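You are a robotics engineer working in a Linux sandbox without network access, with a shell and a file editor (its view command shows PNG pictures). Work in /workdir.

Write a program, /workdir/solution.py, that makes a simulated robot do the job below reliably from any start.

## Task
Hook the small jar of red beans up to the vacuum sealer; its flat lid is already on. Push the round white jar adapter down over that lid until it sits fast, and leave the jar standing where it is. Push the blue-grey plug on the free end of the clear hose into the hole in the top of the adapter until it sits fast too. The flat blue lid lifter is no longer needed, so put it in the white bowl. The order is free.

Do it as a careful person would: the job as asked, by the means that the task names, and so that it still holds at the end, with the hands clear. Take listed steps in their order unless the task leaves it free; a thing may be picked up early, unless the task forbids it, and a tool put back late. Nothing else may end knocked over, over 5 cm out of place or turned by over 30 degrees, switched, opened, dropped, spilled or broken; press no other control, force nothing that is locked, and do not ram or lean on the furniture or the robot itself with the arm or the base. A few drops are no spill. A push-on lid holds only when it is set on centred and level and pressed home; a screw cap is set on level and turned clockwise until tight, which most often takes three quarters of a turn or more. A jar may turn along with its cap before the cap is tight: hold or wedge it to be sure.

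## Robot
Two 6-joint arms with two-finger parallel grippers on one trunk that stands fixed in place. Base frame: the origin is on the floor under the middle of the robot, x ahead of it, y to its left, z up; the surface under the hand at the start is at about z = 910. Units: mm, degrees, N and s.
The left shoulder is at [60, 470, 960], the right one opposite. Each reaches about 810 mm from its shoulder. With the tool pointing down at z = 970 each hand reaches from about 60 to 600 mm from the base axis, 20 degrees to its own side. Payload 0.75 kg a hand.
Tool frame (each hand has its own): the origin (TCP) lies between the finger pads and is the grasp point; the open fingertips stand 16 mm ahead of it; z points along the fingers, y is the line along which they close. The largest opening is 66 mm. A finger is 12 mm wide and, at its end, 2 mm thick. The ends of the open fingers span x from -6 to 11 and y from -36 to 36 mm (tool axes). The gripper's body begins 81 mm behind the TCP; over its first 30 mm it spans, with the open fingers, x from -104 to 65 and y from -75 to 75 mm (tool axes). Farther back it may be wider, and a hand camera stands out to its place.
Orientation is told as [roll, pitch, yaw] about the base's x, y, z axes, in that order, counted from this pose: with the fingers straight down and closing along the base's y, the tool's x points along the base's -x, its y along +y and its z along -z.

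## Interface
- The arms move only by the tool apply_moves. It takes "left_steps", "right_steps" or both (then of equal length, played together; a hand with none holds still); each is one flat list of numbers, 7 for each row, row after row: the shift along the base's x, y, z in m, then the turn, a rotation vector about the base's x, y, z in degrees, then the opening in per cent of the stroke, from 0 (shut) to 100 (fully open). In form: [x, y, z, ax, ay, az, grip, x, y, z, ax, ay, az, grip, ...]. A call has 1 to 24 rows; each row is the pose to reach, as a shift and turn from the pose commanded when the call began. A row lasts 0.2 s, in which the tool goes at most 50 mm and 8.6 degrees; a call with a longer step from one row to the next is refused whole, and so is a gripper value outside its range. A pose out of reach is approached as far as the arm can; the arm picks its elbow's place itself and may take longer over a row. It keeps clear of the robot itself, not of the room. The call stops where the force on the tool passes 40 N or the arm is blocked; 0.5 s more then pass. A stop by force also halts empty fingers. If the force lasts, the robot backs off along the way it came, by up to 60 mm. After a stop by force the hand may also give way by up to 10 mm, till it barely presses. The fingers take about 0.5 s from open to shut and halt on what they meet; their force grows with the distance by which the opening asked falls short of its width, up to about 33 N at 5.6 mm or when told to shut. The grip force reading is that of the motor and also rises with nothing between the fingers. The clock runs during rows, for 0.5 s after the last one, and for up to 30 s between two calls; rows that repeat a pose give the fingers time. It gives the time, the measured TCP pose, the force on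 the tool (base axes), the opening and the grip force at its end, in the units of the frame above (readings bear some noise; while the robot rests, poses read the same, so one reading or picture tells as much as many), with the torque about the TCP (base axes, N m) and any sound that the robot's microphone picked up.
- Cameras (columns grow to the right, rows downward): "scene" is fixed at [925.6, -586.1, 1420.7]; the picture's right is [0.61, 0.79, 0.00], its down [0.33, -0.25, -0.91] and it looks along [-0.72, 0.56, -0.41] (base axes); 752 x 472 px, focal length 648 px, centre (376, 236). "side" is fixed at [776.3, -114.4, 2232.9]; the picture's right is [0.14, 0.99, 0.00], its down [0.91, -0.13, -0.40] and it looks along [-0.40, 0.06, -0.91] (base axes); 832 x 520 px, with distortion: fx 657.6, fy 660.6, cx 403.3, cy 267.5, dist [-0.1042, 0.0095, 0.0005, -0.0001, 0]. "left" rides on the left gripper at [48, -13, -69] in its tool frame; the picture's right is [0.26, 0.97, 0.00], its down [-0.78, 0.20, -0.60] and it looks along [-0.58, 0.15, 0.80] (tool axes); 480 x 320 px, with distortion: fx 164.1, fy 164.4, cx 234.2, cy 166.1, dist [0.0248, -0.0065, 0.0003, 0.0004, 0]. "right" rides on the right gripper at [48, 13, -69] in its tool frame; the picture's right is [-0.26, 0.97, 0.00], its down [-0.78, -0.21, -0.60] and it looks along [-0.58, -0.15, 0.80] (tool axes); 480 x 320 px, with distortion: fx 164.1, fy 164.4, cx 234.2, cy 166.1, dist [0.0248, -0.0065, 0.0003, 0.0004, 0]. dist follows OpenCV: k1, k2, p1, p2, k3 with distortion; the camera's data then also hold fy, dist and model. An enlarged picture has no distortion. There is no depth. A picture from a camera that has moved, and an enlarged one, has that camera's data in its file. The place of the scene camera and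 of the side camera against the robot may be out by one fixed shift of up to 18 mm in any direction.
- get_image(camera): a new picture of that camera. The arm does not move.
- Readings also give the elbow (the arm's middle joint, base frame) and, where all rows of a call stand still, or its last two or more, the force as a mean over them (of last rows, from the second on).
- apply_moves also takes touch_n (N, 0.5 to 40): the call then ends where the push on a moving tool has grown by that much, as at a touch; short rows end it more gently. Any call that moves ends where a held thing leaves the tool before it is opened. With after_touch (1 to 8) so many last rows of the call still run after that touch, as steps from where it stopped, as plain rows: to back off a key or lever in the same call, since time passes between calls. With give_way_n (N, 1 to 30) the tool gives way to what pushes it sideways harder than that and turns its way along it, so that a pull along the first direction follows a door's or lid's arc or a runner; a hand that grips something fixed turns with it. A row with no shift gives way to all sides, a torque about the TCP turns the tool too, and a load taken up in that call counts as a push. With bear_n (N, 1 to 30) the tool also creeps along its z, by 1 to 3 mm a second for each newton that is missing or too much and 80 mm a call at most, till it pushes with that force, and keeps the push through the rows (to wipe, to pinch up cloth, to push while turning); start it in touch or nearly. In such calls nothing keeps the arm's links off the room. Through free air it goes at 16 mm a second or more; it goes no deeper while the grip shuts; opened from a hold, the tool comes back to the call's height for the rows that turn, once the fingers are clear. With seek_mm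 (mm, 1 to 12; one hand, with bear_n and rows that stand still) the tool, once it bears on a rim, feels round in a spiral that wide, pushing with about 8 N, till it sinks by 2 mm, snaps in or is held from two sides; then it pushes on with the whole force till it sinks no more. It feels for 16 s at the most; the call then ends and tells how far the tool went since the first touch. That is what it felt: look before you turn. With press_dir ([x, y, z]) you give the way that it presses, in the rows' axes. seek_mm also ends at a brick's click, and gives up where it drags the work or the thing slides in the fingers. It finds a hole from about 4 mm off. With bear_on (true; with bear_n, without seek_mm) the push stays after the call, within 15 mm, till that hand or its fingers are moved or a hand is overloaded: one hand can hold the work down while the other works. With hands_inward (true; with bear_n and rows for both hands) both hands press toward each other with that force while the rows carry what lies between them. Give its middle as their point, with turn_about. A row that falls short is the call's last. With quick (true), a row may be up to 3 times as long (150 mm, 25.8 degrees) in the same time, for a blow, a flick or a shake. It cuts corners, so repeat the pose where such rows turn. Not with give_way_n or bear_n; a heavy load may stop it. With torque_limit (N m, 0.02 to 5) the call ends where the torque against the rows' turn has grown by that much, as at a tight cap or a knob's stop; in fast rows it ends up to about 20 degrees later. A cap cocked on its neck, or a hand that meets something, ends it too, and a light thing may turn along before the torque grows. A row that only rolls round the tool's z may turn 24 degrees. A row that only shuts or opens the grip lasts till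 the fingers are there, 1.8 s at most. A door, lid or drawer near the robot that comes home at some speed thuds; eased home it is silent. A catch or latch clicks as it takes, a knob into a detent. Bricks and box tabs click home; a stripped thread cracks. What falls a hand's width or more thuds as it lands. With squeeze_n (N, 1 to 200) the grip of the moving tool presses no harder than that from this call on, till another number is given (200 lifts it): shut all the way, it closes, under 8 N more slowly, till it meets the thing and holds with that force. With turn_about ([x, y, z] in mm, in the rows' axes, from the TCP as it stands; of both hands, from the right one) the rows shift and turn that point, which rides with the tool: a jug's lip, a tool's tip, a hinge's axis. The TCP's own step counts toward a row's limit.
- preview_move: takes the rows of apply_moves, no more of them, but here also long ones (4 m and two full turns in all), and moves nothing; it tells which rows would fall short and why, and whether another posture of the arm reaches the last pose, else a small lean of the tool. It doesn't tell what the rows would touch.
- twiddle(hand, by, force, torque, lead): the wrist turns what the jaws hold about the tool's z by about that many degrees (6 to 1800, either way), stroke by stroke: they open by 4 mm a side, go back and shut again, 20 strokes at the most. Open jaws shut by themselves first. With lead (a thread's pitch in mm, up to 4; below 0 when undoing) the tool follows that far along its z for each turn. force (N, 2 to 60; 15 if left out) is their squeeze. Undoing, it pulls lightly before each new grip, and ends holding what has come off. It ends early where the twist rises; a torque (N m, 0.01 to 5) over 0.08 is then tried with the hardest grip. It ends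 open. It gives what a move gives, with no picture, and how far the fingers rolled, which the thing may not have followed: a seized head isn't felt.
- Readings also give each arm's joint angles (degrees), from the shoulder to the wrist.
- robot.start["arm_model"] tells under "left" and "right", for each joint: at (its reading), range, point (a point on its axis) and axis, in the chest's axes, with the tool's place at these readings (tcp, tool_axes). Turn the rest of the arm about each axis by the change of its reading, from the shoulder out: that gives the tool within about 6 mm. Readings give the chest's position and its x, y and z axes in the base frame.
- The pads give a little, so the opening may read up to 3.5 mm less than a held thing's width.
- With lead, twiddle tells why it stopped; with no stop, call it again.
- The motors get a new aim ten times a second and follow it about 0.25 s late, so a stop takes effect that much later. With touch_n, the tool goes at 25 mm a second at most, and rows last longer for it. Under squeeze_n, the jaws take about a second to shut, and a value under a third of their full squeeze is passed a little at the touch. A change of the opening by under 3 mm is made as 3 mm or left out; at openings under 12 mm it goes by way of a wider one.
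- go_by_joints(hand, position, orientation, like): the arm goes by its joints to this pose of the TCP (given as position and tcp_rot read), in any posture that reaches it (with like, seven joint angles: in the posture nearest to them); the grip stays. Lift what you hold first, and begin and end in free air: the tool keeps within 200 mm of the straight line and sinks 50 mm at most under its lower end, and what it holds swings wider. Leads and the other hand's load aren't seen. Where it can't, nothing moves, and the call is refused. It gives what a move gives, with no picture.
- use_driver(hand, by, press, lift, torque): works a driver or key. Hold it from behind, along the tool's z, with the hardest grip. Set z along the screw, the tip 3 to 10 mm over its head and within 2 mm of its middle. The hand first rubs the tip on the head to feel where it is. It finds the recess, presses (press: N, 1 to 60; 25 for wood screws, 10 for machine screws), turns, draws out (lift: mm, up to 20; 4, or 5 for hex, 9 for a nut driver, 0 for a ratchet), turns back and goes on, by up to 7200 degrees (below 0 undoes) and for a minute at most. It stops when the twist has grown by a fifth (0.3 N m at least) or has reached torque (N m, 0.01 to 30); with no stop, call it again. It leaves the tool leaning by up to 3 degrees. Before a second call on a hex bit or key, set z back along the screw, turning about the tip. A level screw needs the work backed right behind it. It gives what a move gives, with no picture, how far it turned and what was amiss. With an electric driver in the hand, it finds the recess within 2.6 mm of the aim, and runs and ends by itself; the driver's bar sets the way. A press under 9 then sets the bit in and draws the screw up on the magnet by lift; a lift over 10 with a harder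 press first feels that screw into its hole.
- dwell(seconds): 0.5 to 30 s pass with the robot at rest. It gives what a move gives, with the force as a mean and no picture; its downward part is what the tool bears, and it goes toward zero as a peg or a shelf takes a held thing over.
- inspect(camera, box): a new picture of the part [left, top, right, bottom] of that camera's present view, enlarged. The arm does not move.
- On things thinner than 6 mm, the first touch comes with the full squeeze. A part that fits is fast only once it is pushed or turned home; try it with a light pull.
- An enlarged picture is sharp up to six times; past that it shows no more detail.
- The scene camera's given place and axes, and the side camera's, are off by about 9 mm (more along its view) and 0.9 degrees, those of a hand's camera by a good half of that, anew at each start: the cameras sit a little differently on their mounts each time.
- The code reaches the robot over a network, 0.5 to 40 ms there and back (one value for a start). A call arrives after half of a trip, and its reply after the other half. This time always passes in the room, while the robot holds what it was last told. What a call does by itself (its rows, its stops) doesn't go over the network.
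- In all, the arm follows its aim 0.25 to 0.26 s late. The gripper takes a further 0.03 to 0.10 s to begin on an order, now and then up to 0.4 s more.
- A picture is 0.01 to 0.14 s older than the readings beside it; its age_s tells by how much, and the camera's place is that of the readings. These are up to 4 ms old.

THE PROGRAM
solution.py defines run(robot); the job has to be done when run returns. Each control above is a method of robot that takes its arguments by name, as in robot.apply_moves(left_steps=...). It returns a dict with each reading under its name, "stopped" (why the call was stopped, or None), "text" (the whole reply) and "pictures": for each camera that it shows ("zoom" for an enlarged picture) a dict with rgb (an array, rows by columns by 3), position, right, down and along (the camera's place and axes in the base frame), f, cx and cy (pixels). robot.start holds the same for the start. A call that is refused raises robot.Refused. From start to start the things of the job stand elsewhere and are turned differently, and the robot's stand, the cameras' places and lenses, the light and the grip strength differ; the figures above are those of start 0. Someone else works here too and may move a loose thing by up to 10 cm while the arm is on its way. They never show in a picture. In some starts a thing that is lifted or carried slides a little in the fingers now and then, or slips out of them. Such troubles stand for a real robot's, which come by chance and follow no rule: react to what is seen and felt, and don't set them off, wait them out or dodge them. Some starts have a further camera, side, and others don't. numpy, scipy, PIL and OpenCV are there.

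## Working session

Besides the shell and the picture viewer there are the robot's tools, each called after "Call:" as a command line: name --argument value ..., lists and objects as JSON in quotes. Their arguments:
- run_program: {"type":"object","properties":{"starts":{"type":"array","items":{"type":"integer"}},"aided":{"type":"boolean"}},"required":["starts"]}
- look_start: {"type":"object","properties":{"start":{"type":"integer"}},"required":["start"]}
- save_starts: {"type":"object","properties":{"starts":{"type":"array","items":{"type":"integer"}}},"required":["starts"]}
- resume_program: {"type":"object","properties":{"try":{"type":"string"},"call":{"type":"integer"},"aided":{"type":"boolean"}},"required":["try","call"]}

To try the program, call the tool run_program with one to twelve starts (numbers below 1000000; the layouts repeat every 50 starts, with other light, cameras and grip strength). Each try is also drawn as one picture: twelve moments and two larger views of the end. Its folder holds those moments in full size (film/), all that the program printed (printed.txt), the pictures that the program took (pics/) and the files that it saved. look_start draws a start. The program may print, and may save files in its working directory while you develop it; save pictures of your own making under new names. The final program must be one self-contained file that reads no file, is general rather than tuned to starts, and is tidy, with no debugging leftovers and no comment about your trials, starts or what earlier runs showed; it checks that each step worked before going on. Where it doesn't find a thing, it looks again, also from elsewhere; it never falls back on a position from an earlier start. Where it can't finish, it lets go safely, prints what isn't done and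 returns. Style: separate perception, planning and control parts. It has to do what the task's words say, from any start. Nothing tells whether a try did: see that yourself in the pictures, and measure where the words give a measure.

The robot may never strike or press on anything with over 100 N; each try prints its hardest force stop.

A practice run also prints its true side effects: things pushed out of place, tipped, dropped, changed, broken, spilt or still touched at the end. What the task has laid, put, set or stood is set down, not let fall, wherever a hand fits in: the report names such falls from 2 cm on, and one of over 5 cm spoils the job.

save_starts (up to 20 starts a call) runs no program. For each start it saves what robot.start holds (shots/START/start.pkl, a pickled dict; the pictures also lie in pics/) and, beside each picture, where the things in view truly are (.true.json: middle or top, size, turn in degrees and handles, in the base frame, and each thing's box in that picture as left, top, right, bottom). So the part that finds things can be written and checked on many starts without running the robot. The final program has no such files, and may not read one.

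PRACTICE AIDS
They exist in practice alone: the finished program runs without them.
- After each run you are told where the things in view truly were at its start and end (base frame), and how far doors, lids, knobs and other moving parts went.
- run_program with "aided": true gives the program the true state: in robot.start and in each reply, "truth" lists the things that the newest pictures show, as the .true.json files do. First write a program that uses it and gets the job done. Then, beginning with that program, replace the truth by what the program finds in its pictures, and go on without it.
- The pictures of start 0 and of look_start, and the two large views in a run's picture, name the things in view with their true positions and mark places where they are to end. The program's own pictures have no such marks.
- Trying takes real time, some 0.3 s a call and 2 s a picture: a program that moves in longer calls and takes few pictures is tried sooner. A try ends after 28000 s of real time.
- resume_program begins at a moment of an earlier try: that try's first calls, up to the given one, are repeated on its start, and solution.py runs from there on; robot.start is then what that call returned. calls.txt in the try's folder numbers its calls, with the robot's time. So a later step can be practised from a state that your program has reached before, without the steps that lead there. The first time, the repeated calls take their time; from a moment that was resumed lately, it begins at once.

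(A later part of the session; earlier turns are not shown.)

```bash
cd /workdir && cat src/p5_ctrl.py
```

```text
# ---------------------------------------------------------------------- control

class Trouble(Exception):
    """A step did not work out; the message tells how."""


class Link:
    """The robot's calls, with the newest readings kept at hand."""

    def __init__(self, robot):
        self.robot = robot
        self.first_pictures = robot.start["pictures"]
        self.readings = dict(robot.start)
        self.snaps = 0

    def call(self, name, **arguments):
        try:
            reply = getattr(self.robot, name)(**arguments)
        except self.robot.Refused as refusal:
            raise Trouble(f"{name} was refused: {refusal}") from refusal
        self.readings.update(reply)
        self.snaps += any(line.startswith("heard") and "snap" in line for line in reply["text"].splitlines())
        return reply

    def tool(self, side):
        axes = Rotation.from_euler("xyz", self.readings[f"{side}_tcp_rot"], degrees=True).as_matrix()
        return Pose(self.readings[f"{side}_position"], axes @ FINGERS_DOWN)

    def opening(self, side):
        return self.readings[f"{side}_opening"]


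def steps_between(start, end, longest, widest):
    """Poses on the straight way from start to end, at most these mm and degrees apart."""
    shift, rotation = end.p - start.p, turn_vector(end.R @ start.R.T)
    count = int(np.ceil(max(norm(shift) / longest, norm(rotation) / widest, 1)))
    return [start.moved(shift * k / count, rotation * k / count) for k in range(1, count + 1)]


def way_through(poses, longest, widest):
    return [step for start, end in zip(poses, poses[1:]) for step in steps_between(start, end, longest, widest)]


class Arm:
    """One arm. Its joints stick until their aim leads them by some play, which the moves make up for."""

    PLAY = np.array([0.12, 1.0, 0.3, 0.0, 0.0, 0.0])
    MOST_ROWS = 24

    def __init__(self, link, side):
        self.link, self.side = link, side
        self.lead = np.zeros(6)
        self.grip = WIDE_OPEN
        self.load, self.hold, self.origin = None, None, None

    @property
    def pose(self):
        return self.link.tool(self.side)

    def send(self, rows, **options):
        """Plays rows of (shift, turn); tells why the call was stopped, if it was."""
        steps = [float(value) for shift, rotation in rows
                 for value in (*(shift / 1000), *rotation, 100 * self.grip / WIDE_OPEN)]
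        stopped = self.link.call("apply_moves", **{f"{self.side}_steps": steps}, **options)["stopped"]
        if stopped:
            self.lead = np.zeros(6)
        return stopped

    def stay(self, count, **options):
        return self.send([(np.zeros(3), np.zeros(3))] * count, **options)

    def follow(self, poses, pace=30.0):
        start = self.pose
        joints, lead, aims = joints_of(self.side, start), self.lead, [start]
        for pose in way_through([start, *poses], pace, 6.0):
            step = joints_of(self.side, pose) - joints
            joints = joints + step
            lead = np.where(step > 0.04, np.maximum(lead, 0.75 * self.PLAY),
                            np.where(step < -0.04, np.minimum(lead, -0.75 * self.PLAY), lead))
            aims.append(tool_of(self.side, joints + lead - self.lead))
        aims = [start, *way_through(aims, 48.0, 8.3), aims[-1]]
        for first in range(0, len(aims) - 1, self.MOST_ROWS):
            base, *part = aims[first:first + self.MOST_ROWS + 1]
            stopped = self.send([(aim.p - base.p, turn_vector(aim.R @ base.R.T)) for aim in part])
            if stopped:
                raise Trouble(f"the {self.side} arm was {stopped}")
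        self.lead = np.clip(lead + joints - joints_of(self.side, self.pose), -self.PLAY, self.PLAY)
        if self.load and self.link.opening(self.side) < GRIPS[self.load].widths[0] / 2:
            raise Trouble(f"the {self.load.name} slipped out of the fingers")

    def reach(self, goal, tolerance=1.5, tries=3, pace=20.0):
        """Goes straight to the goal through free air and makes up for what it falls short."""
        for _ in range(tries):
            if norm(self.pose.p - goal.p) < tolerance and norm(turn_vector(self.pose.R @ goal.R.T)) < 1.0:
                break
            self.follow([goal], pace)
            if norm(self.pose.p - goal.p) > 30:
                raise Trouble(f"the {self.side} arm fell short of its aim")

    def rise(self, height):
        """Goes straight up, first taking back whatever push the hand exerts."""
        start = self.pose
        for _ in range(4):
            self.follow([self.pose.moved((start.p[2] + height - self.pose.p[2]) * UP)], 12.0)
            if self.pose.p[2] > start.p[2] + 0.6 * height:
                break

    def set_grip(self, opening):
        if opening != self.grip or abs(self.link.opening(self.side) - opening) > 3:
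            self.grip = opening
            self.stay(3)
        if opening > 0:
            self.load = None

    def bear(self, force):
        """Presses straight down with this force; tells whether the arm could."""
        stopped = self.stay(10, bear_n=force, press_dir=[0, 0, -1])
        dbg('bear', force, self.pose.p, self.link.readings[self.side + '_ft_force'], 'snaps', self.link.snaps, stopped, truth_line())  #dbg
        self.lead = np.zeros(6)
        return not stopped

    def press(self, point):
        """Presses down harder and harder with this point of the tool until something snaps; tells if it did."""
        snaps = self.link.snaps
        if not self.bear(4):
            return self.link.snaps > snaps
        start = self.pose.at(point)
        for force in (8, 12, 16, 20, 23, 26, 30):
            if self.link.snaps > snaps or not self.bear(force):
                break
            drift = flat(self.pose.at(point) - start)
            if self.link.snaps == snaps and norm(drift) > 1.5:
                self.send([(-unit(drift) * min(norm(drift), 4), np.zeros(3))] * 2)
        return self.link.snaps > snaps


class Guide:
    """Steers the thing that an arm holds into its seat by what the witnesses see."""

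    def __init__(self, arm, seat, base_pose, cameras):
        self.arm, self.seat = arm, seat
        self.witnesses = [Witness(camera, seat, base_pose) for camera in cameras]
        self.place = Pose(base_pose.at(seat.frame.p))
        self.doubt = 20.0

    def gap(self):
        """The thing's pose in the seat's frame, carried on from the last look by the arm's readings."""
        return self.place.inverse() * self.arm.pose * self.arm.hold

    def watch(self):
        expected = self.gap()
        fingers_at = [self.arm.hold.inverse().at(solid) for solid in finger_solids(self.arm.link.opening(self.arm.side))]
        for doubt in (self.doubt, 25.0):
            reports = [witness.report(expected, doubt, fingers_at) for witness in self.witnesses]
            dbg_reports(self, expected, reports)  #dbg
            reports = [report for report in reports if report]
            if reports:
                break
        else:
            raise Trouble(f"the {self.seat.kind.name} and the {self.seat.base.name} were not both seen")
        gap = fuse(expected, [*reports, (expected, np.eye(6) * (doubt / 2) ** 2)])
        point = GRIPS[self.seat.kind].point
        held = tool_with(point, (self.arm.pose * self.arm.hold).at(point), gap.R)
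        self.arm.hold, self.place = self.arm.pose.inverse() * held, Pose(held.p - gap.p)
        self.doubt = 4.0 if norm(gap.p - expected.p) < 4 else 8.0
        dbg_gap(self, gap)  #dbg
        return gap

    def lined_up(self, tolerance):
        gap = self.gap()
        return norm(flat(gap.p)) < tolerance and angle_between(gap.axis, UP) < 1.0 + tolerance

    def move(self, height):
        gap = self.gap()
        tilted = angle_between(gap.axis, UP) > 0.8 and height > 2
        axes = turn_between(gap.axis, UP) @ gap.R if tilted else gap.R
        self.arm.follow([self.place * Pose(height * UP, axes) * self.arm.hold.inverse()], 8.0)
        dbg('   move', height, self.gap().p, '%.1f' % angle_between(self.gap().axis, UP))  #dbg

    def line_up(self, height):
        tolerance = self.seat.tolerance + (height - self.seat.stages[-1]) / 12
        for _ in range(4):
            for _ in range(4):
                self.move(height)
                if self.lined_up(tolerance / 2) and abs(self.gap().p[2] - height) < 2 + tolerance:
                    break
            self.watch()
            if self.lined_up(tolerance):
                break

    def enter(self):
        """Lowers the thing step by step; tells whether it went in."""
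        for height in self.seat.entry:
            self.move(height)
            gap = self.watch()
            if gap.p[2] > height + 6 or norm(flat(gap.p)) > 3 * self.seat.tolerance:
                return False
        return gap.p[2] < 0.7 * self.seat.entry[-1] + 1.5

    def bring_in(self):
        self.watch()
        for height in self.seat.stages:
            self.line_up(height)
        for _ in range(4):
            if self.enter():
                return
            self.arm.rise(self.seat.stages[-1] + 3 - self.gap().p[2])
            self.watch()
            self.line_up(self.seat.stages[-1])
        raise Trouble(f"the {self.seat.kind.name} did not go into its seat")
```

```bash
cd /workdir && cat src/p6_job.py src/z_dev.py
```

```text
# ---------------------------------------------------------------------- the job

THINGS = (BOWL, ADAPTER, LIFTER, JAR, PLUG)
SEARCH_SPOTS = (("left", 450, 280), ("left", 350, 120), ("left", 540, 100), ("right", 380, -60),
                ("right", 530, -130), ("right", 350, -270))


class Job:
    def __init__(self, robot):
        self.link = Link(robot)
        self.arms = {side: Arm(self.link, side) for side in SHOULDERS}
        self.cameras = {name: Camera(self.link, name) for name in self.link.first_pictures}
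        self.layout = Layout()
        self.loose = list(THINGS)

    # Moving about

    def travel(self, arm, goal):
        way = route(self.layout, arm.side, arm.pose, goal, arm.grip, arm.load, arm.hold)
        if way is None:
            raise Trouble(f"the {arm.side} hand has no free way")
        arm.follow(way)

    def park(self, *sides):
        for side in sides:
            if norm(self.arms[side].pose.p - home(side).p) > 30:
                self.travel(self.arms[side], home(side))

    def use(self, side):
        """This arm, with the other one out of its way."""
        self.park(*(other for other in SHOULDERS if other != side))
        return self.arms[side]

    def look_from(self, arm, tool):
        arm.set_grip(WIDE_OPEN)
        self.travel(arm, tool)
        camera = self.cameras[arm.side]
        if not camera.calibrated:
            camera.calibrate()
        return camera

    # Finding things

    def survey(self, kinds):
        """Places these things roughly by the scene camera, then exactly by a hand's camera."""
        self.park(*SHOULDERS)
        for kind in kinds:
            self.layout.poses.pop(kind, None)
        for kind in kinds:
            for pose in self.candidates(self.cameras["scene"], kind)[:1]:
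                self.layout.poses[kind] = pose
                dbg_pose('glimpse', kind, pose)  #dbg
        for kind in kinds:
            if kind not in self.layout.poses or not self.check(kind):
                self.find(kind)

    def candidates(self, camera, kind):
        poses = [kind.grounded(fit.pose) for fit in camera.search(kind, self.layout.poses)]
        return [pose for pose in poses if self.layout.gap(flat(pose.at(kind.middle))[None], [kind]) > 3]

    def check(self, kind):
        """Measures the thing anew from a hand near where it is believed to be; tells if it is there."""
        pose = self.layout.poses[kind]
        views = lookouts(self.layout, pose.at(kind.middle), SHOULDERS, (25, 10, 40), (190, 250, 310), OVER_ALL, [kind])
        for side, tool in views[:1] + views[5:6]:
            fit = self.look_from(self.use(side), tool).measure(kind, kind.around(pose, 24), 35)
            if fit and fit.seen > 0.6:
                self.layout.poses[kind] = levelled(kind, fit.pose)
                dbg_pose('check ' + side, kind, fit.pose, fit)  #dbg
                return True
        return False

    def viewpoints(self):
        """The fixed cameras, then the hands' cameras from one place after another."""
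        for camera in self.cameras.values():
            if not camera.on_hand:
                self.park(*SHOULDERS)
                yield camera
        for side, x, y in SEARCH_SPOTS:
            for _, tool in lookouts(self.layout, np.array([x, y, TABLE]), [side], (25, 40, 10), (360, 320), OVER_ALL,
                                    THINGS)[:1]:
                yield self.look_from(self.use(side), tool)

    def find(self, kind):
        for camera in self.viewpoints():
            for pose in self.candidates(camera, kind):
                self.layout.poses[kind] = pose
                if self.check(kind):
                    return
            self.layout.poses.pop(kind, None)
        raise Trouble(f"the {kind.name} was not found")

    # Taking and setting down

    def take(self, kind, transfer):
        """Closes in on the thing by sight and grips it; tells False if it is not where it was planned for."""
        arm, grip, planned = self.use(transfer.side), GRIPS[kind], self.layout.poses[kind]

        def aim(standoff):
            return backed(grip_frame(kind, self.layout.poses[kind]) * transfer.grasp, standoff)

        dbg('take', kind.name, transfer.side, 'final', transfer.final, 'cost %.1f' % transfer.cost, joints_of(arm.side, aim(0)).round())  #dbg
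        arm.set_grip(grip.opening)
        self.travel(arm, aim(STANDOFFS[0]))
        for standoff, doubt in zip(STANDOFFS, (25, 10, 5)):
            for _ in range(3):
                arm.reach(aim(standoff), 1.0 + standoff / 15)
                pose = self.layout.poses[kind]
                fit = self.cameras[arm.side].measure(kind, kind.around(pose, 12 * (doubt > 20)), doubt)
                if fit is None or kind.strayed(planned, fit.pose):
                    arm.follow([backed(arm.pose, STANDOFFS[0] - standoff)])
                    return False
                self.layout.poses[kind] = levelled(kind, fit.pose)
                dbg_pose('standoff %d' % standoff, kind, fit.pose, fit)  #dbg
                if norm(arm.pose.p - aim(standoff).p) < 2.5 + standoff / 5:
                    break
        arm.reach(aim(0), 1.2, tries=2, pace=6.0)
        dbg('miss', arm.pose.inverse().at(aim(0).p))  #dbg
        pose = self.layout.poses[kind]
        arm.set_grip(0)
        dbg('width', self.link.opening(arm.side))  #dbg
        if not grip.widths[0] < self.link.opening(arm.side) < grip.widths[1]:
            arm.set_grip(grip.opening)
            arm.follow([aim(STANDOFFS[0])])
            raise Trouble(f"the fingers missed the {kind.name}")
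        hold = arm.pose.inverse() * pose
        arm.load, arm.hold, arm.origin = kind, hold.moved([0, -hold.at(grip.point)[1], 0]), pose
        arm.rise(30)
        return True

    def let_go(self, arm):
        kind = arm.load
        self.layout.poses[kind] = arm.pose * arm.hold
        arm.set_grip(GRIPS[kind].opening)
        arm.follow([backed(arm.pose, 30), backed(arm.pose, 60).moved(20 * UP)], 12.0)

    def set_down(self, arm, pose):
        tool = pose * arm.hold.inverse()
        self.travel(arm, tool.moved(35 * UP))
        arm.reach(tool.moved(10 * UP), 2.0)
        arm.follow([tool.moved(-2 * UP)], 4.0)
        self.let_go(arm)

    def fetch(self, kind, later=None):
        """Takes the thing in a grasp that serves its goal, first moving it to a handier spot if need be.

        With `later`, the layout in which it will be needed, it is only made ready for that."""
        for _ in range(6):
            future = later and later.with_pose(kind, self.layout.poses[kind])
            transfer = plan_transfer(self.layout, kind, goal_of(future or self.layout, kind), future)
            if transfer is None:
                raise Trouble(f"there is no room to take the {kind.name}")
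            if later and transfer.final:
                return None
            if not self.take(kind, transfer):
                dbg('not where planned')  #dbg
                self.survey(self.loose)
            elif transfer.final:
                return self.arms[transfer.side]
            else:
                self.set_down(self.arms[transfer.side], transfer.end)
                if not self.check(kind):
                    self.find(kind)
        raise Trouble(f"the {kind.name} could not be taken")

    def carry(self, arm, height):
        """Brings the load to this height over its goal; gives its pose at the goal."""
        end, _ = best_end(self.layout, arm.load, arm.side, arm.hold, goal_of(self.layout, arm.load), arm.pose)
        if end is None:
            raise Trouble(f"the {arm.load.name} cannot be brought to its place in this grasp")
        self.travel(arm, end.moved(height * UP) * arm.hold.inverse())
        dbg('carried', arm.load.name, joints_of(arm.side, arm.pose).round())  #dbg
        return end

    def guide(self, arm):
        """Brings the load over its seat and the right hand's camera to watch, and steers the load in."""
        seat = SEATS[arm.load]
        self.carry(arm, seat.stages[0] + (seat.depth if arm.load is ADAPTER else 0))
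        base = self.layout.poses[seat.base]
        views = lookouts(self.layout, base.at(seat.frame.p), ["right"], (52, 60, 44, 68), range(250, 500, 30),
                         TABLE + 120, THINGS)
        cameras = [self.look_from(self.arms[side], tool) for side, tool in views[:1]] + [self.cameras["scene"]]
        guide = Guide(arm, seat, base, cameras + [self.cameras[arm.side]] * (arm.load is PLUG))
        guide.bring_in()
        return guide

    # The steps

    def ready_plug(self):
        """Moves the plug now if the adapter, once on the jar, would be in the way of taking it."""
        self.fetch(PLUG, self.layout.with_pose(ADAPTER, SEATS[ADAPTER].home(self.layout.poses[JAR])))

    def stow_lifter(self):
        arm = self.fetch(LIFTER)
        camera = self.cameras[arm.side]
        end = self.carry(arm, 75)
        for height, doubt in ((75, 25), (35, 10)):
            arm.reach(end.moved(height * UP) * arm.hold.inverse(), 3.0)
            bowl = self.layout.poses[BOWL]
            view = camera.zoom(bowl.at(BOWL.corners), doubt)
            view.cover((arm.pose * arm.hold).at(LIFTER.corners), 8)
            fit = camera.fit(view, BOWL, [bowl], doubt)
            if fit is None:
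                raise Trouble("the bowl was not seen under the lid lifter")
            dbg_pose('bowl', BOWL, fit.pose, fit)  #dbg
            self.layout.poses[BOWL] = Pose(fit.pose.at([0, 0, BOWL_REST]) - BOWL_REST * UP)
            end = Pose(self.layout.poses[BOWL].p + BOWL_REST * UP, end.R)
        arm.reach(end.moved(12 * UP) * arm.hold.inverse(), 2.0)
        arm.follow([end.moved(-2 * UP) * arm.hold.inverse()], 4.0)
        dbg_look(self, 'lifter lowered')  #dbg
        self.let_go(arm)
        self.loose.remove(LIFTER)
        dbg_look(self, 'lifter released')  #dbg

    def fit_adapter(self):
        arm = self.fetch(ADAPTER)
        snaps = self.link.snaps
        self.guide(arm)
        self.let_go(arm)
        dbg_look(self, 'adapter released')  #dbg
        arm.set_grip(0)
        for height, doubt in ((45, 15), (14, 6)):
            adapter = self.layout.poses[ADAPTER]
            arm.reach(pressing_pose(self.layout, adapter.at(HOLE.p) + height * UP), 2.0)
            fit = self.cameras[arm.side].measure(ADAPTER, [adapter], doubt)
            if fit is None:
                raise Trouble("the adapter was not seen on the jar")
            dbg_pose('press look', ADAPTER, fit.pose, fit)  #dbg
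            self.layout.poses[ADAPTER] = levelled(ADAPTER, fit.pose)
        hole = self.layout.poses[ADAPTER].at(HOLE.p)
        arm.reach(pressing_pose(self.layout, hole + 7 * UP), 1.2)
        arm.follow([pressing_pose(self.layout, hole)], 4.0)
        arm.press(FINGERTIP)
        arm.rise(60)
        dbg_look(self, 'adapter pressed')  #dbg
        if self.link.snaps == snaps:
            raise Trouble("the adapter did not snap onto the lid")
        self.loose.remove(ADAPTER)
        self.loose.remove(JAR)

    def fit_plug(self):
        arm = self.fetch(PLUG)
        snaps = self.link.snaps
        guide = self.guide(arm)
        if self.link.snaps == snaps:
            arm.press(arm.hold.p)
        arm.bear(2)
        gap = guide.watch()
        if self.link.snaps == snaps and gap.p[2] > 1.5 - SEATS[PLUG].depth:
            raise Trouble("the plug did not snap into the hole")
        self.let_go(arm)
        self.loose.remove(PLUG)

    def recover(self):
        """Sets down what is still held, and clears the hands."""
        for arm in self.arms.values():
            arm.rise(40)
            if arm.load and self.link.opening(arm.side) > GRIPS[arm.load].widths[0] / 2:
                self.set_down(self.use(arm.side), arm.origin)
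            arm.set_grip(WIDE_OPEN)
        self.park(*SHOULDERS)

    def attempt(self, step, tries=3):
        for attempt in range(tries):
            try:
                if attempt:
                    self.recover()
                    self.survey(self.loose)
                step()
                return True
            except Trouble as trouble:
                print(f"{step.__name__}: {trouble}")
                dbg('TROUBLE', trouble)  #dbg
        return False

    def do(self):
        self.survey(THINGS)
        self.attempt(self.ready_plug)
        seated = self.layout.with_pose(ADAPTER, SEATS[ADAPTER].home(self.layout.poses[JAR]))
        now, later = (min([pick[0] for pick in possible_picks(layout, LIFTER)], default=99)
                      for layout in (self.layout, seated))
        for step in (self.fit_adapter, self.stow_lifter) if later < now - 0.2 else (self.stow_lifter, self.fit_adapter):
            self.attempt(step, 2)
        if ADAPTER not in self.loose:
            self.attempt(self.fit_plug, 2)
        self.park(*SHOULDERS)
        print("not done:", [kind.name for kind in self.loose if kind in GRIPS])


def run(robot):
    Job(robot).do()


# ---- development tail
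import pickle, time, traceback
np.set_printoptions(precision=1, suppress=True, linewidth=220)
NAMES = {JAR: 'sealed bean jar', ADAPTER: 'jar sealer adapter', BOWL: 'used dish', LIFTER: 'lid lifter', PLUG: 'grey hose plug'}
class Dev:
    n = 0; truth = {}; log = []; fits = []; st = {}; t = 0; lines = []
class Proxy:
    def __init__(s, robot):
        s._r = robot; s.start = robot.start; s.Refused = robot.Refused; s._take(robot.start)
    def _take(s, r):
        for t in r.get('truth', []):
            if 'centre' in t: Dev.truth[t['name']] = t
        Dev.st.update({k: v for k, v in r.items() if k.startswith(('left_', 'right_'))}); Dev.t = r.get('time_s', Dev.t)
    def __getattr__(s, name):
        def call(**kw):
            r = getattr(s._r, name)(**kw); Dev.n += 1; s._take(r)
            Dev.log.append(dict(n=Dev.n, name=name, tag='', kw=kw, r=r, st=dict(Dev.st), truth=dict(Dev.truth)))
            for l in r['text'].split('\n'):
                if l.startswith(('heard', 'stopped')): dbg('>>', l[:200])
            return r
        return call
def dbg(*a): Dev.lines.append(' '.join(str(x) for x in ('%3d %4.0fs' % (Dev.n, Dev.t), *a)))
def keep_fit(cam, view, name, model, fit):
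    Dev.fits.append(dict(n=Dev.n, cam=cam.name, kind=name, pose=(fit.pose.p, fit.pose.R), support=fit.support, seen=fit.seen,
                         view=(view.pose.p, view.pose.R), hidden=np.packbits(view.hidden), opening=Dev.st.get(cam.name + '_opening')))
def true_centre(kind):
    t = Dev.truth.get(NAMES[kind]); return None if t is None else np.array(t['centre']) + [0, 0, 62 * (kind is JAR)]
def truth_line():
    return ' '.join('%s%s t%s' % (k.name[:2], np.array(Dev.truth[NAMES[k]]['centre']).astype(int), Dev.truth[NAMES[k]].get('tilt')) for k in (JAR, ADAPTER, PLUG, LIFTER, BOWL) if NAMES[k] in Dev.truth)
def dbg_pose(tag, kind, pose, fit=None):
    c = true_centre(kind)
    dbg(tag, kind.name, pose.at(kind.middle), 'err', None if c is None else pose.at(kind.middle) - c,
        ('head %.0f pitch %.0f roll %.0f' % (heading_of(pose.axis), 90 - angle_between(pose.axis, UP), heading_of(lying(heading_of(pose.axis)).T @ pose.R[:, 0])) if kind.long else 'tilt %.1f' % angle_between(pose.axis, UP)),
        '' if fit is None else 'sup %.2f seen %.2f' % (fit.support, fit.seen))
def dbg_reports(g, expected, reports):
    for w, r in zip(g.witnesses, reports):
        f = [x for x in Dev.fits[-8:] if x['cam'] == w.camera.name][-2:]
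        dbg('      ', w.camera.name, None if r is None else '%s ax %s sd %s' % (r[0].p, np.degrees(r[0].axis[:2]), np.sqrt(np.diag(r[1]))[:3]), ' '.join('%s %.2f/%.2f' % (x['kind'], x['support'], x['seen']) for x in f))
def dbg_gap(g, gap):
    a, b = true_centre(g.seat.kind), true_centre(g.seat.base)
    dbg('   GAP', gap.p, 'ax', np.degrees(gap.axis[:2]), 'true', None if a is None or b is None else a - b - gap.R @ g.seat.kind.middle + g.seat.base.middle - g.seat.frame.p,
        'tilt', Dev.truth.get(NAMES[g.seat.kind], {}).get('tilt'), 'F', Dev.st['left_ft_force'], 'op', Dev.st['left_opening'])
def dbg_look(job, tag):
    if Dev.truth: job.link.call('get_image', camera='side' if 'side' in job.cameras else 'scene'); dbg(tag, truth_line())
_run = run
def run(robot):
    t0 = time.process_time()
    try: _run(Proxy(robot))
    except Exception: Dev.lines.append(traceback.format_exc()); print(traceback.format_exc()[-600:])
    finally:
        dbg('END cpu %.0f' % (time.process_time() - t0)); print(Dev.lines[-1])
        open('dbg.txt', 'w').write('\n'.join(Dev.lines) + '\n'); pickle.dump(Dev.log, open('log.pkl', 'wb')); pickle.dump(Dev.fits, open('fits.pkl', 'wb'))
```

```bash
cd /workdir; cat /tmp/k.py; ls runs; cat tools/shape.py | head -80; cat tools/gf.py
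```

```text
exec(open('/workdir/tools/dev.py').read())
def layout_of(T):
    L=Layout(); c=lambda n:np.array(T[n]['centre'])
    L.poses={JAR:Pose(c('sealed bean jar')+[0,0,63]),ADAPTER:Pose(c('jar sealer adapter')-[0,0,26]),BOWL:Pose(c('used dish')-[0,0,34]),
     LIFTER:Pose(c('lid lifter')-[0,0,9],lying(T['lid lifter']['yaw'])),PLUG:PLUG.placed(c('grey hose plug'),lying(-78))}
    return L
def desc(t): return '%4d/%3d'%(heading_of(t.R@[-1,0,0] if abs(t.axis[2])>.7 else t.axis),angle_between(t.axis,-UP))
if __name__=='__main__':
  for i in range(50):
    T=truth_of(i); T.setdefault('grey hose plug',{'centre':[442,339,916]}); L=layout_of(T); out='%2d'%i; t0=time.time()
    seat=Pose(L.poses[JAR].p-16*UP)
    def step(k,later=None):
        global out
        out+=' |'
        for _ in range(3):
            t=plan_transfer(L,k,goal_of(later or L,k),later)
            if t is None: out+=' NONE'; break
            if later and t.final: break
            g=grip_frame(k,L.poses[k])*t.grasp; e=t.end*(g.inverse()*levelled(k,L.poses[k])).inverse()
            out+=' %s%s>%s c%.1f g%.0f'%(t.side[0],desc(g),desc(e),t.cost,L.clearance(t.side,g,GRIPS[k].opening,[k]))
            if not t.final: out+=' RELAY%s%d'%(np.round(t.end.at(k.middle)-L.middle(k))[:2].astype(int),heading_of(t.end.axis))
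            L.poses[k]=t.end
            if t.final or later: break
    step(PLUG,L.with_pose(ADAPTER,seat))
    ease=lambda l:min([p[0] for p in possible_picks(l,LIFTER)]+[99])
    for k in ((ADAPTER,LIFTER) if ease(L.with_pose(ADAPTER,seat))<ease(L)-.2 else (LIFTER,ADAPTER)): step(k)
    step(PLUG)
    print(out.replace(' ','_').replace('_|',' | ').replace('_',' '),'%.0fs'%(time.time()-t0))
004_start6
005_start31
006_start5
007_start31
007_start5
008_start31
009_start31
010_start19
011_start31
012_start31
013_start31
014_start31
015_start0
015_start2
015_start9
016_start0
016_start31
017_start0
017_start31
exec(open('/workdir/tools/dev.py').read())
from scipy.optimize import least_squares
def matches(view,model,pose,tol=1.5):
    o=Outline(view,model,pose,3.0); off,ev,st=edge_profiles(view,o,int(2.5*tol)+2)
    l,m,r=st[:,:-2],st[:,1:-1],st[:,2:]
    pk=ev[:,1:-1]*((m>=l)&(m>r))*view.shows(o.pixels)[:,None]
    pl=off[1:-1]+0.25*np.clip((r-l)/np.maximum(2*m-l-r,1e-9),-1,1)
    lk=pk*np.exp(-.5*(pl/tol)**2); b=lk.argmax(1); i=np.arange(len(b)); ok=lk[i,b]>.15
    return (o.pixels+pl[i,b][:,None]*o.normals)[ok],o.normals[ok],o.owners[ok],np.sqrt(lk[i,b][ok])
def tune(build,x0,sig,items,rounds=(3,2.2,1.6,1.2,1.0),rot=(4,4,.01)):
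    x=np.array(x0,float); poses=[p for v,p in items]; views=[v for v,p in items]
    for tol in rounds:
        M=[matches(v,build(x),p,tol) for v,p in zip(views,poses)]
        for it in range(2):
            def res(k,model,pose):
                e,n,ow,w=M[k]; out=np.zeros(len(e))
                for j,part in enumerate(model):
                    s=ow==j
                    if s.any(): out[s]=np.sum(e[s]*n[s],1)-(n[s]@views[k].project(pose.at(part.corners)).T).max(1)
                return out
            m0=build(x); ms=[build(x+.05*e) for e in np.eye(len(x))]
            H=np.diag(1/np.square(sig)); g=-(x-x0)/np.square(sig); keep=[]
            for k,p in enumerate(poses):
                r=res(k,m0,p); w=M[k][3]**2/(1+(r/(.6*tol))**2)*.3
                A=np.column_stack([(res(k,m,p)-r)/.05 for m in ms])
                B=np.column_stack([(res(k,m0,p.moved(e[:3],p.R@e[3:]))-r)/.02 for e in .02*np.eye(6)])
                Bi=np.linalg.inv(B.T@(B*w[:,None])+np.diag(1/np.square([10,10,10,*rot]))); AB=A.T@(B*w[:,None])
                H+=A.T@(A*w[:,None])-AB@Bi@AB.T; g+=-A.T@(w*r)+AB@Bi@(B.T@(w*r)); keep.append((Bi,AB,B.T@(w*r)))
            d=np.linalg.solve(H,g); d=d*min(1,1/np.abs(d).max()); x=x+d
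            for k,(Bi,AB,br) in enumerate(keep):
                s=-Bi@(br+AB.T@d); poses[k]=poses[k].moved(s[:3],poses[k].R@s[3:])
    return x,np.sqrt(np.diag(np.linalg.inv(H))),poses
def zooms(run,sel):
    for e in log(run):
        p=e['r'].get('pictures',{}).get('zoom')
        if p is not None and sel(e): yield e,View.of(p)
def bbox(view,model,pose,m=15):
    px=view.project(pose.at(np.concatenate([p.corners for p in model]))); return np.r_[np.maximum(px.min(0)-m,0),np.minimum(px.max(0)+m,view.size)]
def show(view,model,pose,text='',W=440,H=330,gain=1.2):
    b=bbox(view,model,pose); sc=min(W/max(b[2]-b[0],20),H/max(b[3]-b[1],20),4)
    im=draw(view,[(model,pose)],sc,text,b,gain); return im if im.size else np.zeros((10,10,3),'u1')
# gf.py RUN cols calls... : fits drawn on their pictures
exec(open('/workdir/tools/dev.py').read())
K={k.name:k for k in (JAR,ADAPTER,BOWL,LIFTER,PLUG)}
def fits(run): return pickle.load(open(glob.glob(f'/workdir/runs/{run}*/fits.pkl')[0],'rb'))
def view_of(run,f):
    v=View.of(entry(run,f['n'])['r']['pictures']['zoom']); v.pose=Pose(*f['view'])
    v.hidden=np.unpackbits(f['hidden'])[:v.hidden.size].reshape(v.hidden.shape); return v
def model_of(f): return K[f['kind']].model if f['kind'] in K else fingers(f['opening'])
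def tile(run,n,W):
    F=[f for f in fits(run) if f['n']==n]
    if not F:
        p=list(entry(run,n)['r']['pictures'].values())[0]; v=View.of(p); return draw(v,[],W/v.size[0],'%s %d'%(run,n))
    v=view_of(run,F[-1]); sc=W/v.size[0]; im=draw(v,[],sc,'%s %d %s '%(run[-3:],n,F[0]['cam'])+' '.join('%s %.2f/%.2f'%(f['kind'][:4],f['support'],f['seen']) for f in F),gain=1.15)
    for f,col in zip(F[::-1],((0,0,255),(255,80,0),(255,0,255),(0,255,255))):
        w=view_of(run,f); o=Outline(w,model_of(f),Pose(*f['pose']),spacing=7/sc)
        for p,s in zip(o.pixels,w.shows(o.pixels)):
            q=(p+.5)*sc-.5
            if abs(q).max()<5000: cv2.circle(im,(int(q[0]*16),int(q[1]*16)),13,col if s else (0,200,0),-1,cv2.LINE_AA,4)
    return im
if __name__=='__main__':
    run=sys.argv[1]; cols=int(sys.argv[2]); W=min(1760//cols,750); ims=[]
    for a in sys.argv[3:]:
        if ':' in a: run,a=a.split(':')
        if '-' in a:
            lo,hi=map(int,a.split('-')); ns=[e['n'] for e in log(run) if lo<=e['n']<=hi and e['r'].get('pictures')]
        else: ns=[int(a)]
        ims+=[tile(run,n,W) for n in ns]
    sheet(ims,cols)
```

```bash
cd /workdir && ls runs/017_start0 && grep -v -E '^ *[0-9]+ +[0-9]+s {4,}(move|right|scene|left)' runs/017_start0/dbg.txt | cut -c1-170
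```

```text
calls.txt
dbg.txt
film
film.png
fits.pkl
log.pkl
pics
printed.txt
solution.py
  3    4s glimpse bowl [ 362.4 -214.2  944. ] err [-10.6  -7.2   0. ] tilt 0.5 
  5    4s glimpse adapter [453.1 -10.9 936. ] err [-12.9  -6.9   0. ] tilt 0.3 
  7    4s glimpse lid lifter [282.1  11.5 918. ] err [ -8.9 -13.5  -1. ] head -164 pitch -0 roll 0 
  9    4s glimpse jar [ 321.1  191.7 1033. ] err [-17.9  -2.3   0. ] tilt 0.5 
 11    4s glimpse plug [428.1 326.7 916. ] err [-13.9 -12.3   0. ] head -80 pitch -0 roll -0 
 13   16s mount right [-1.3 -7.7  9.5] [-0.   0.5 -0.1] 0.9005636560417825
 14   16s check right bowl [ 365.9 -205.3  944. ] err [-7.1  1.7  0. ] tilt 1.7 sup 0.91 seen 1.00
 16   20s check right adapter [459.3  -3.5 934.5] err [-6.7  0.5 -1.5] tilt 1.2 sup 0.87 seen 1.00
 20   32s mount left [ 5.2  1.5 -3.5] [ 0.1  0.5 -0. ] 0.9670175658170261
 21   32s check left lid lifter [289.3  29.2 912.1] err [-1.7  4.2 -6.9] head -164 pitch 1 roll -4 sup 0.94 seen 1.00
 23   35s check left jar [ 338.8  196.3 1026.1] err [-0.2  2.3 -6.9] tilt 1.1 sup 0.86 seen 1.00
 25   38s check left plug [436.  341.3 915. ] err [-6.   2.3 -1. ] head -81 pitch -4 roll 7 sup 1.00 seen 1.00
 26   44s take lid lifter right final True cost 1.0 [68. 49. 49. -8. 76. 53.]
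 27   45s TROUBLE the right hand has no free way
 34   54s glimpse bowl [ 362.5 -214.2  944. ] err [-10.5  -7.2   0. ] tilt 0.5 
 36   54s glimpse adapter [453.1 -10.8 936. ] err [-12.9  -6.8   0. ] tilt 0.3 
 38   54s glimpse lid lifter [282.1  11.4 918. ] err [ -8.9 -13.6  -1. ] head -164 pitch -0 roll 0 
 40   54s glimpse jar [ 321.2  191.6 1033. ] err [-17.8  -2.4   0. ] tilt 0.5 
 42   54s glimpse plug [427.4 327.9 916. ] err [-14.6 -11.1   0. ] head -80 pitch -0 roll -1 
 44   64s check right bowl [ 365.5 -205.   944. ] err [-7.5  2.   0. ] tilt 1.7 sup 0.91 seen 1.00
 46   68s check right adapter [459.3  -3.8 934.5] err [-6.7  0.2 -1.5] tilt 1.1 sup 0.86 seen 1.00
 50   80s check left lid lifter [289.7  29.4 912. ] err [-1.3  4.4 -7. ] head -164 pitch 1 roll -3 sup 0.94 seen 1.00
 52   83s check left jar [ 338.9  196.2 1025.9] err [-0.1  2.2 -7.1] tilt 1.3 sup 0.88 seen 1.00
 54   86s check left plug [435.9 341.3 915. ] err [-6.1  2.3 -1. ] head -81 pitch -4 roll 6 sup 0.98 seen 1.00
 55   91s take lid lifter right final True cost 1.0 [68. 49. 49. -8. 76. 53.]
 56   92s TROUBLE the right hand has no free way
 56   92s take adapter left final True cost 0.0 [-45.  48.  48. -18.  57.  36.]
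 59   99s standoff 110 adapter [463.9   0.7 931.8] err [-2.1  4.7 -4.2] tilt 1.3 sup 0.88 seen 1.00
 62  101s standoff 40 adapter [464.4  -0.7 932. ] err [-1.6  3.3 -4. ] tilt 1.4 sup 0.88 seen 1.00
 64  103s standoff 10 adapter [465.   -1.3 932.2] err [-1.   2.7 -3.8] tilt 2.0 sup 0.88 seen 1.00
 66  105s miss [ 2.3 -1.3 -0.6]
 67  106s width 39.8
 69  111s carried adapter [-34.   3.  76. -21.  76.  41.]
 74  121s    GAP [ 4.9 -3.1 70.3] ax [0.2 0.2] true [ 3.9 -2.1 68.7] tilt 1 F [6.7, -7.5, 3.0] op 39.8
 77  123s    GAP [ 0.4  0.4 62.7] ax [0.2 0.2] true [-0.1  1.9 60.7] tilt 0 F [13.0, -7.8, 8.4] op 39.6
 80  126s    GAP [-1.4  0.5 21.3] ax [0.2 0.1] true [-2.1  0.9 20.7] tilt 0 F [13.8, -8.3, 6.6] op 39.6
 86  130s    GAP [-0.3  0.5  4.2] ax [ 0.6 -0. ] true [-0.3  1.   3.7] tilt 1 F [13.9, -7.8, 5.3] op 39.6
 89  132s    GAP [-1.6  0.5  0.2] ax [ 0.9 -0. ] true [-1.4  0.  -0.3] tilt 1 F [2.9, -0.7, 8.6] op 39.6
 92  133s    GAP [ 1.2 -0.6 -0.8] ax [-0.8 -0.2] true [ 0.4  0.1 -2.3] tilt 1 F [3.5, -3.7, 12.5] op 39.6
 95  135s    GAP [ 0.4  0.4 -1.6] ax [-2.2  0.6] true [-1.   0.7 -2.3] tilt 3 F [9.1, -5.3, 13.4] op 39.6
 99  137s    GAP [-1.9  2.1  9.9] ax [-1.7  0.1] true [-2.2  2.   9.7] tilt 2 F [0.6, 0.3, -9.5] op 39.6
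102  139s    GAP [ 0.6 -0.2  6. ] ax [-0.1 -0. ] true [1.  0.  5.7] tilt 0 F [-11.8, 5.6, -8.2] op 39.6
105  140s    GAP [0.5 0.5 2. ] ax [0. 0.] true [-0.   1.   1.7] tilt 0 F [12.2, -7.2, 5.6] op 39.6
108  142s    GAP [-0.4  1.1 -5.4] ax [0.1 0. ] true [-0.   1.  -6.3] tilt 0 F [13.0, -7.3, 5.7] op 39.6
111  144s    GAP [ -1.    0.5 -10.2] ax [0.1 0.1] true [ -1.   -0.1 -10.3] tilt 0 F [0.9, 0.9, 6.7] op 39.6
114  145s    GAP [ -0.2  -0.4 -14.4] ax [ 0.2 -0.5] true [ -0.1  -0.8 -14.3] tilt 0 F [3.2, -1.7, 13.3] op 39.6
117  150s adapter released ja[339 194 971] t0 ad[ 339  195 1042] t0 pl[442 339 916] t90 li[291  25 919] t0 bo[ 373 -207  944] t0
121  154s press look adapter [ 335.8  198.1 1040.5] err [-3.2  3.1 -1.5] tilt 1.7 sup 0.82 seen 1.00
123  156s press look adapter [ 336.5  197.5 1040.5] err [-2.5  2.5 -1.5] tilt 2.0 sup 0.80 seen 0.84
126  160s bear 4 [ 338.3  195.1 1079.8] [10.3, -11.1, 12.5] snaps 0 None ja[339 194 971] t0 ad[ 339  195 1042] t0 pl[442 339 916] t90 li[291  25 919] t0 bo[ 373 -207  944
127  163s bear 8 [ 338.2  195.5 1079.7] [10.8, -10.4, 15.2] snaps 0 None ja[339 194 971] t0 ad[ 339  195 1042] t0 pl[442 339 916] t90 li[291  25 919] t0 bo[ 373 -207  944
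128  165s bear 12 [ 338.1  195.8 1079.7] [8.8, -9.0, 21.0] snaps 0 None ja[339 194 971] t0 ad[ 338  195 1042] t0 pl[442 339 916] t90 li[291  25 919] t0 bo[ 373 -207  944]
129  168s bear 16 [ 337.9  196.  1079.7] [7.0, -8.5, 24.4] snaps 0 None ja[339 194 971] t0 ad[ 338  195 1042] t0 pl[442 339 916] t90 li[291  25 919] t0 bo[ 373 -207  944]
130  170s >> heard: snap
130  170s bear 20 [ 337.9  196.  1079.8] [7.5, -5.3, 26.8] snaps 1 None ja[339 194 971] t0 ad[ 339  195 1042] t0 pl[442 339 916] t90 li[291  25 919] t0 bo[ 373 -207  944]
133  174s adapter pressed ja[339 194 971] t0 ad[ 339  194 1044] t0 pl[442 339 916] t90 li[291  25 919] t0 bo[ 373 -207  944] t0
135  182s take plug left final True cost 1.0 [-24.  27.  84.   9.  74.  54.]
139  190s standoff 110 plug [439.8 344.2 917. ] err [-2.2  5.2  1. ] head -81 pitch -7 roll 5 sup 0.96 seen 1.00
142  193s standoff 40 plug [440.4 342.8 917.9] err [-1.6  3.8  1.9] head -81 pitch -8 roll 3 sup 0.89 seen 1.00
144  194s standoff 10 plug [440.5 342.6 918. ] err [-1.5  3.6  2. ] head -81 pitch -7 roll 2 sup 0.77 seen 1.00
145  195s miss [-0.9 -0.6 -0.5]
146  196s width 16.2
149  206s carried plug [-13.  13.  95. -80.  92. 106.]
154  214s    GAP [ 5.2  1.1 40.7] ax [ 3.8 -1.7] true [ 4.7  1.6 41.9] tilt 3 F [-1.5, 0.3, 3.3] op 16.2
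159  218s    GAP [-0.2  0.6 34.8] ax [ 0.6 -0.3] true [-1.2  1.1 35.8] tilt 1 F [15.7, -1.3, 0.1] op 16.2
166  223s    GAP [ 0.8  1.  14.1] ax [0.3 0.1] true [-0.1  1.  14.8] tilt 2 F [4.4, -0.9, -8.6] op 16.2
171  227s    GAP [ 0.2 -0.   4.4] ax [-1.   0.2] true [ 0.4 -0.1  4.8] tilt 2 F [-6.8, 2.7, 0.6] op 16.2
175  229s    GAP [ 0.4 -0.3  1.1] ax [-1.3  1.7] true [ 0.4 -0.6  1.8] tilt 2 F [0.7, -1.5, 5.0] op 16.2
179  231s    GAP [ 0.  -0.  -0.2] ax [-2.3  2.2] true [-0.2  0.2  0.8] tilt 2 F [1.1, 0.4, 6.0] op 16.2
183  233s    GAP [ 0.2 -0.3 -0.8] ax [-2.4  2.4] true [-0.2  0.2 -0.2] tilt 2 F [1.8, -0.3, 8.1] op 16.2
188  236s    GAP [0.8 0.1 6.9] ax [-1.2  1. ] true [ 0.4 -0.3  7.8] tilt 2 F [1.9, -0.9, -8.5] op 16.2
193  239s    GAP [-0.2 -0.4  5. ] ax [ 0.1 -0.2] true [-1.   0.1  5.8] tilt 1 F [2.1, -0.5, 5.3] op 16.2
197  241s    GAP [ 0.6 -0.5  1.5] ax [-0.3  0.5] true [ 0.1 -0.2  1.8] tilt 1 F [1.7, -1.2, 5.7] op 16.2
201  244s    GAP [ 0.1  0.  -0.5] ax [-0.8  1.2] true [ 0.3 -0.4  0.8] tilt 1 F [2.8, -2.9, 7.0] op 16.2
205  246s    GAP [-0.   0.  -1.3] ax [-0.8  1.5] true [ 0.3 -0.5 -0.2] tilt 1 F [0.3, 0.1, 8.2] op 16.2
206  250s bear 4 [ 341.7  204.4 1089.5] [1.3, 1.0, 8.8] snaps 1 None ja[339 194 971] t0 ad[ 339  194 1044] t0 pl[ 339  194 1083] t1 li[291  25 919] t0 bo[ 373 -207  944] 
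207  252s bear 8 [ 341.6  204.3 1088.9] [2.3, 0.0, 13.3] snaps 1 None ja[339 194 971] t0 ad[ 339  194 1044] t0 pl[ 339  194 1083] t1 li[291  25 919] t0 bo[ 373 -207  944]
208  255s bear 12 [ 341.4  204.4 1087.8] [1.4, 2.8, 15.5] snaps 1 None ja[339 194 971] t0 ad[ 339  194 1044] t0 pl[ 339  194 1082] t2 li[291  25 919] t0 bo[ 373 -207  944
209  257s bear 16 [ 341.4  204.6 1087. ] [0.5, 3.8, 22.4] snaps 1 None ja[339 194 971] t0 ad[ 339  194 1044] t0 pl[ 339  194 1081] t3 li[291  25 919] t0 bo[ 373 -207  944
210  260s >> heard: snap
210  260s bear 20 [ 341.8  204.5 1082.9] [1.7, 3.7, 26.9] snaps 2 None ja[339 194 971] t0 ad[ 339  194 1044] t0 pl[ 339  194 1077] t3 li[291  25 919] t0 bo[ 373 -207  944
211  262s bear 2 [ 341.9  204.4 1082.9] [-3.5, 1.1, 7.5] snaps 2 None ja[339 194 971] t0 ad[ 339  194 1044] t0 pl[ 339  194 1077] t2 li[291  25 919] t0 bo[ 373 -207  944]
214  262s    GAP [ 0.1 -0.3 -7.8] ax [-0.2  2.9] true [ 0.1 -1.  -7.2] tilt 2 F [-3.5, 1.1, 7.5] op 16.2
220  284s END cpu 52
```

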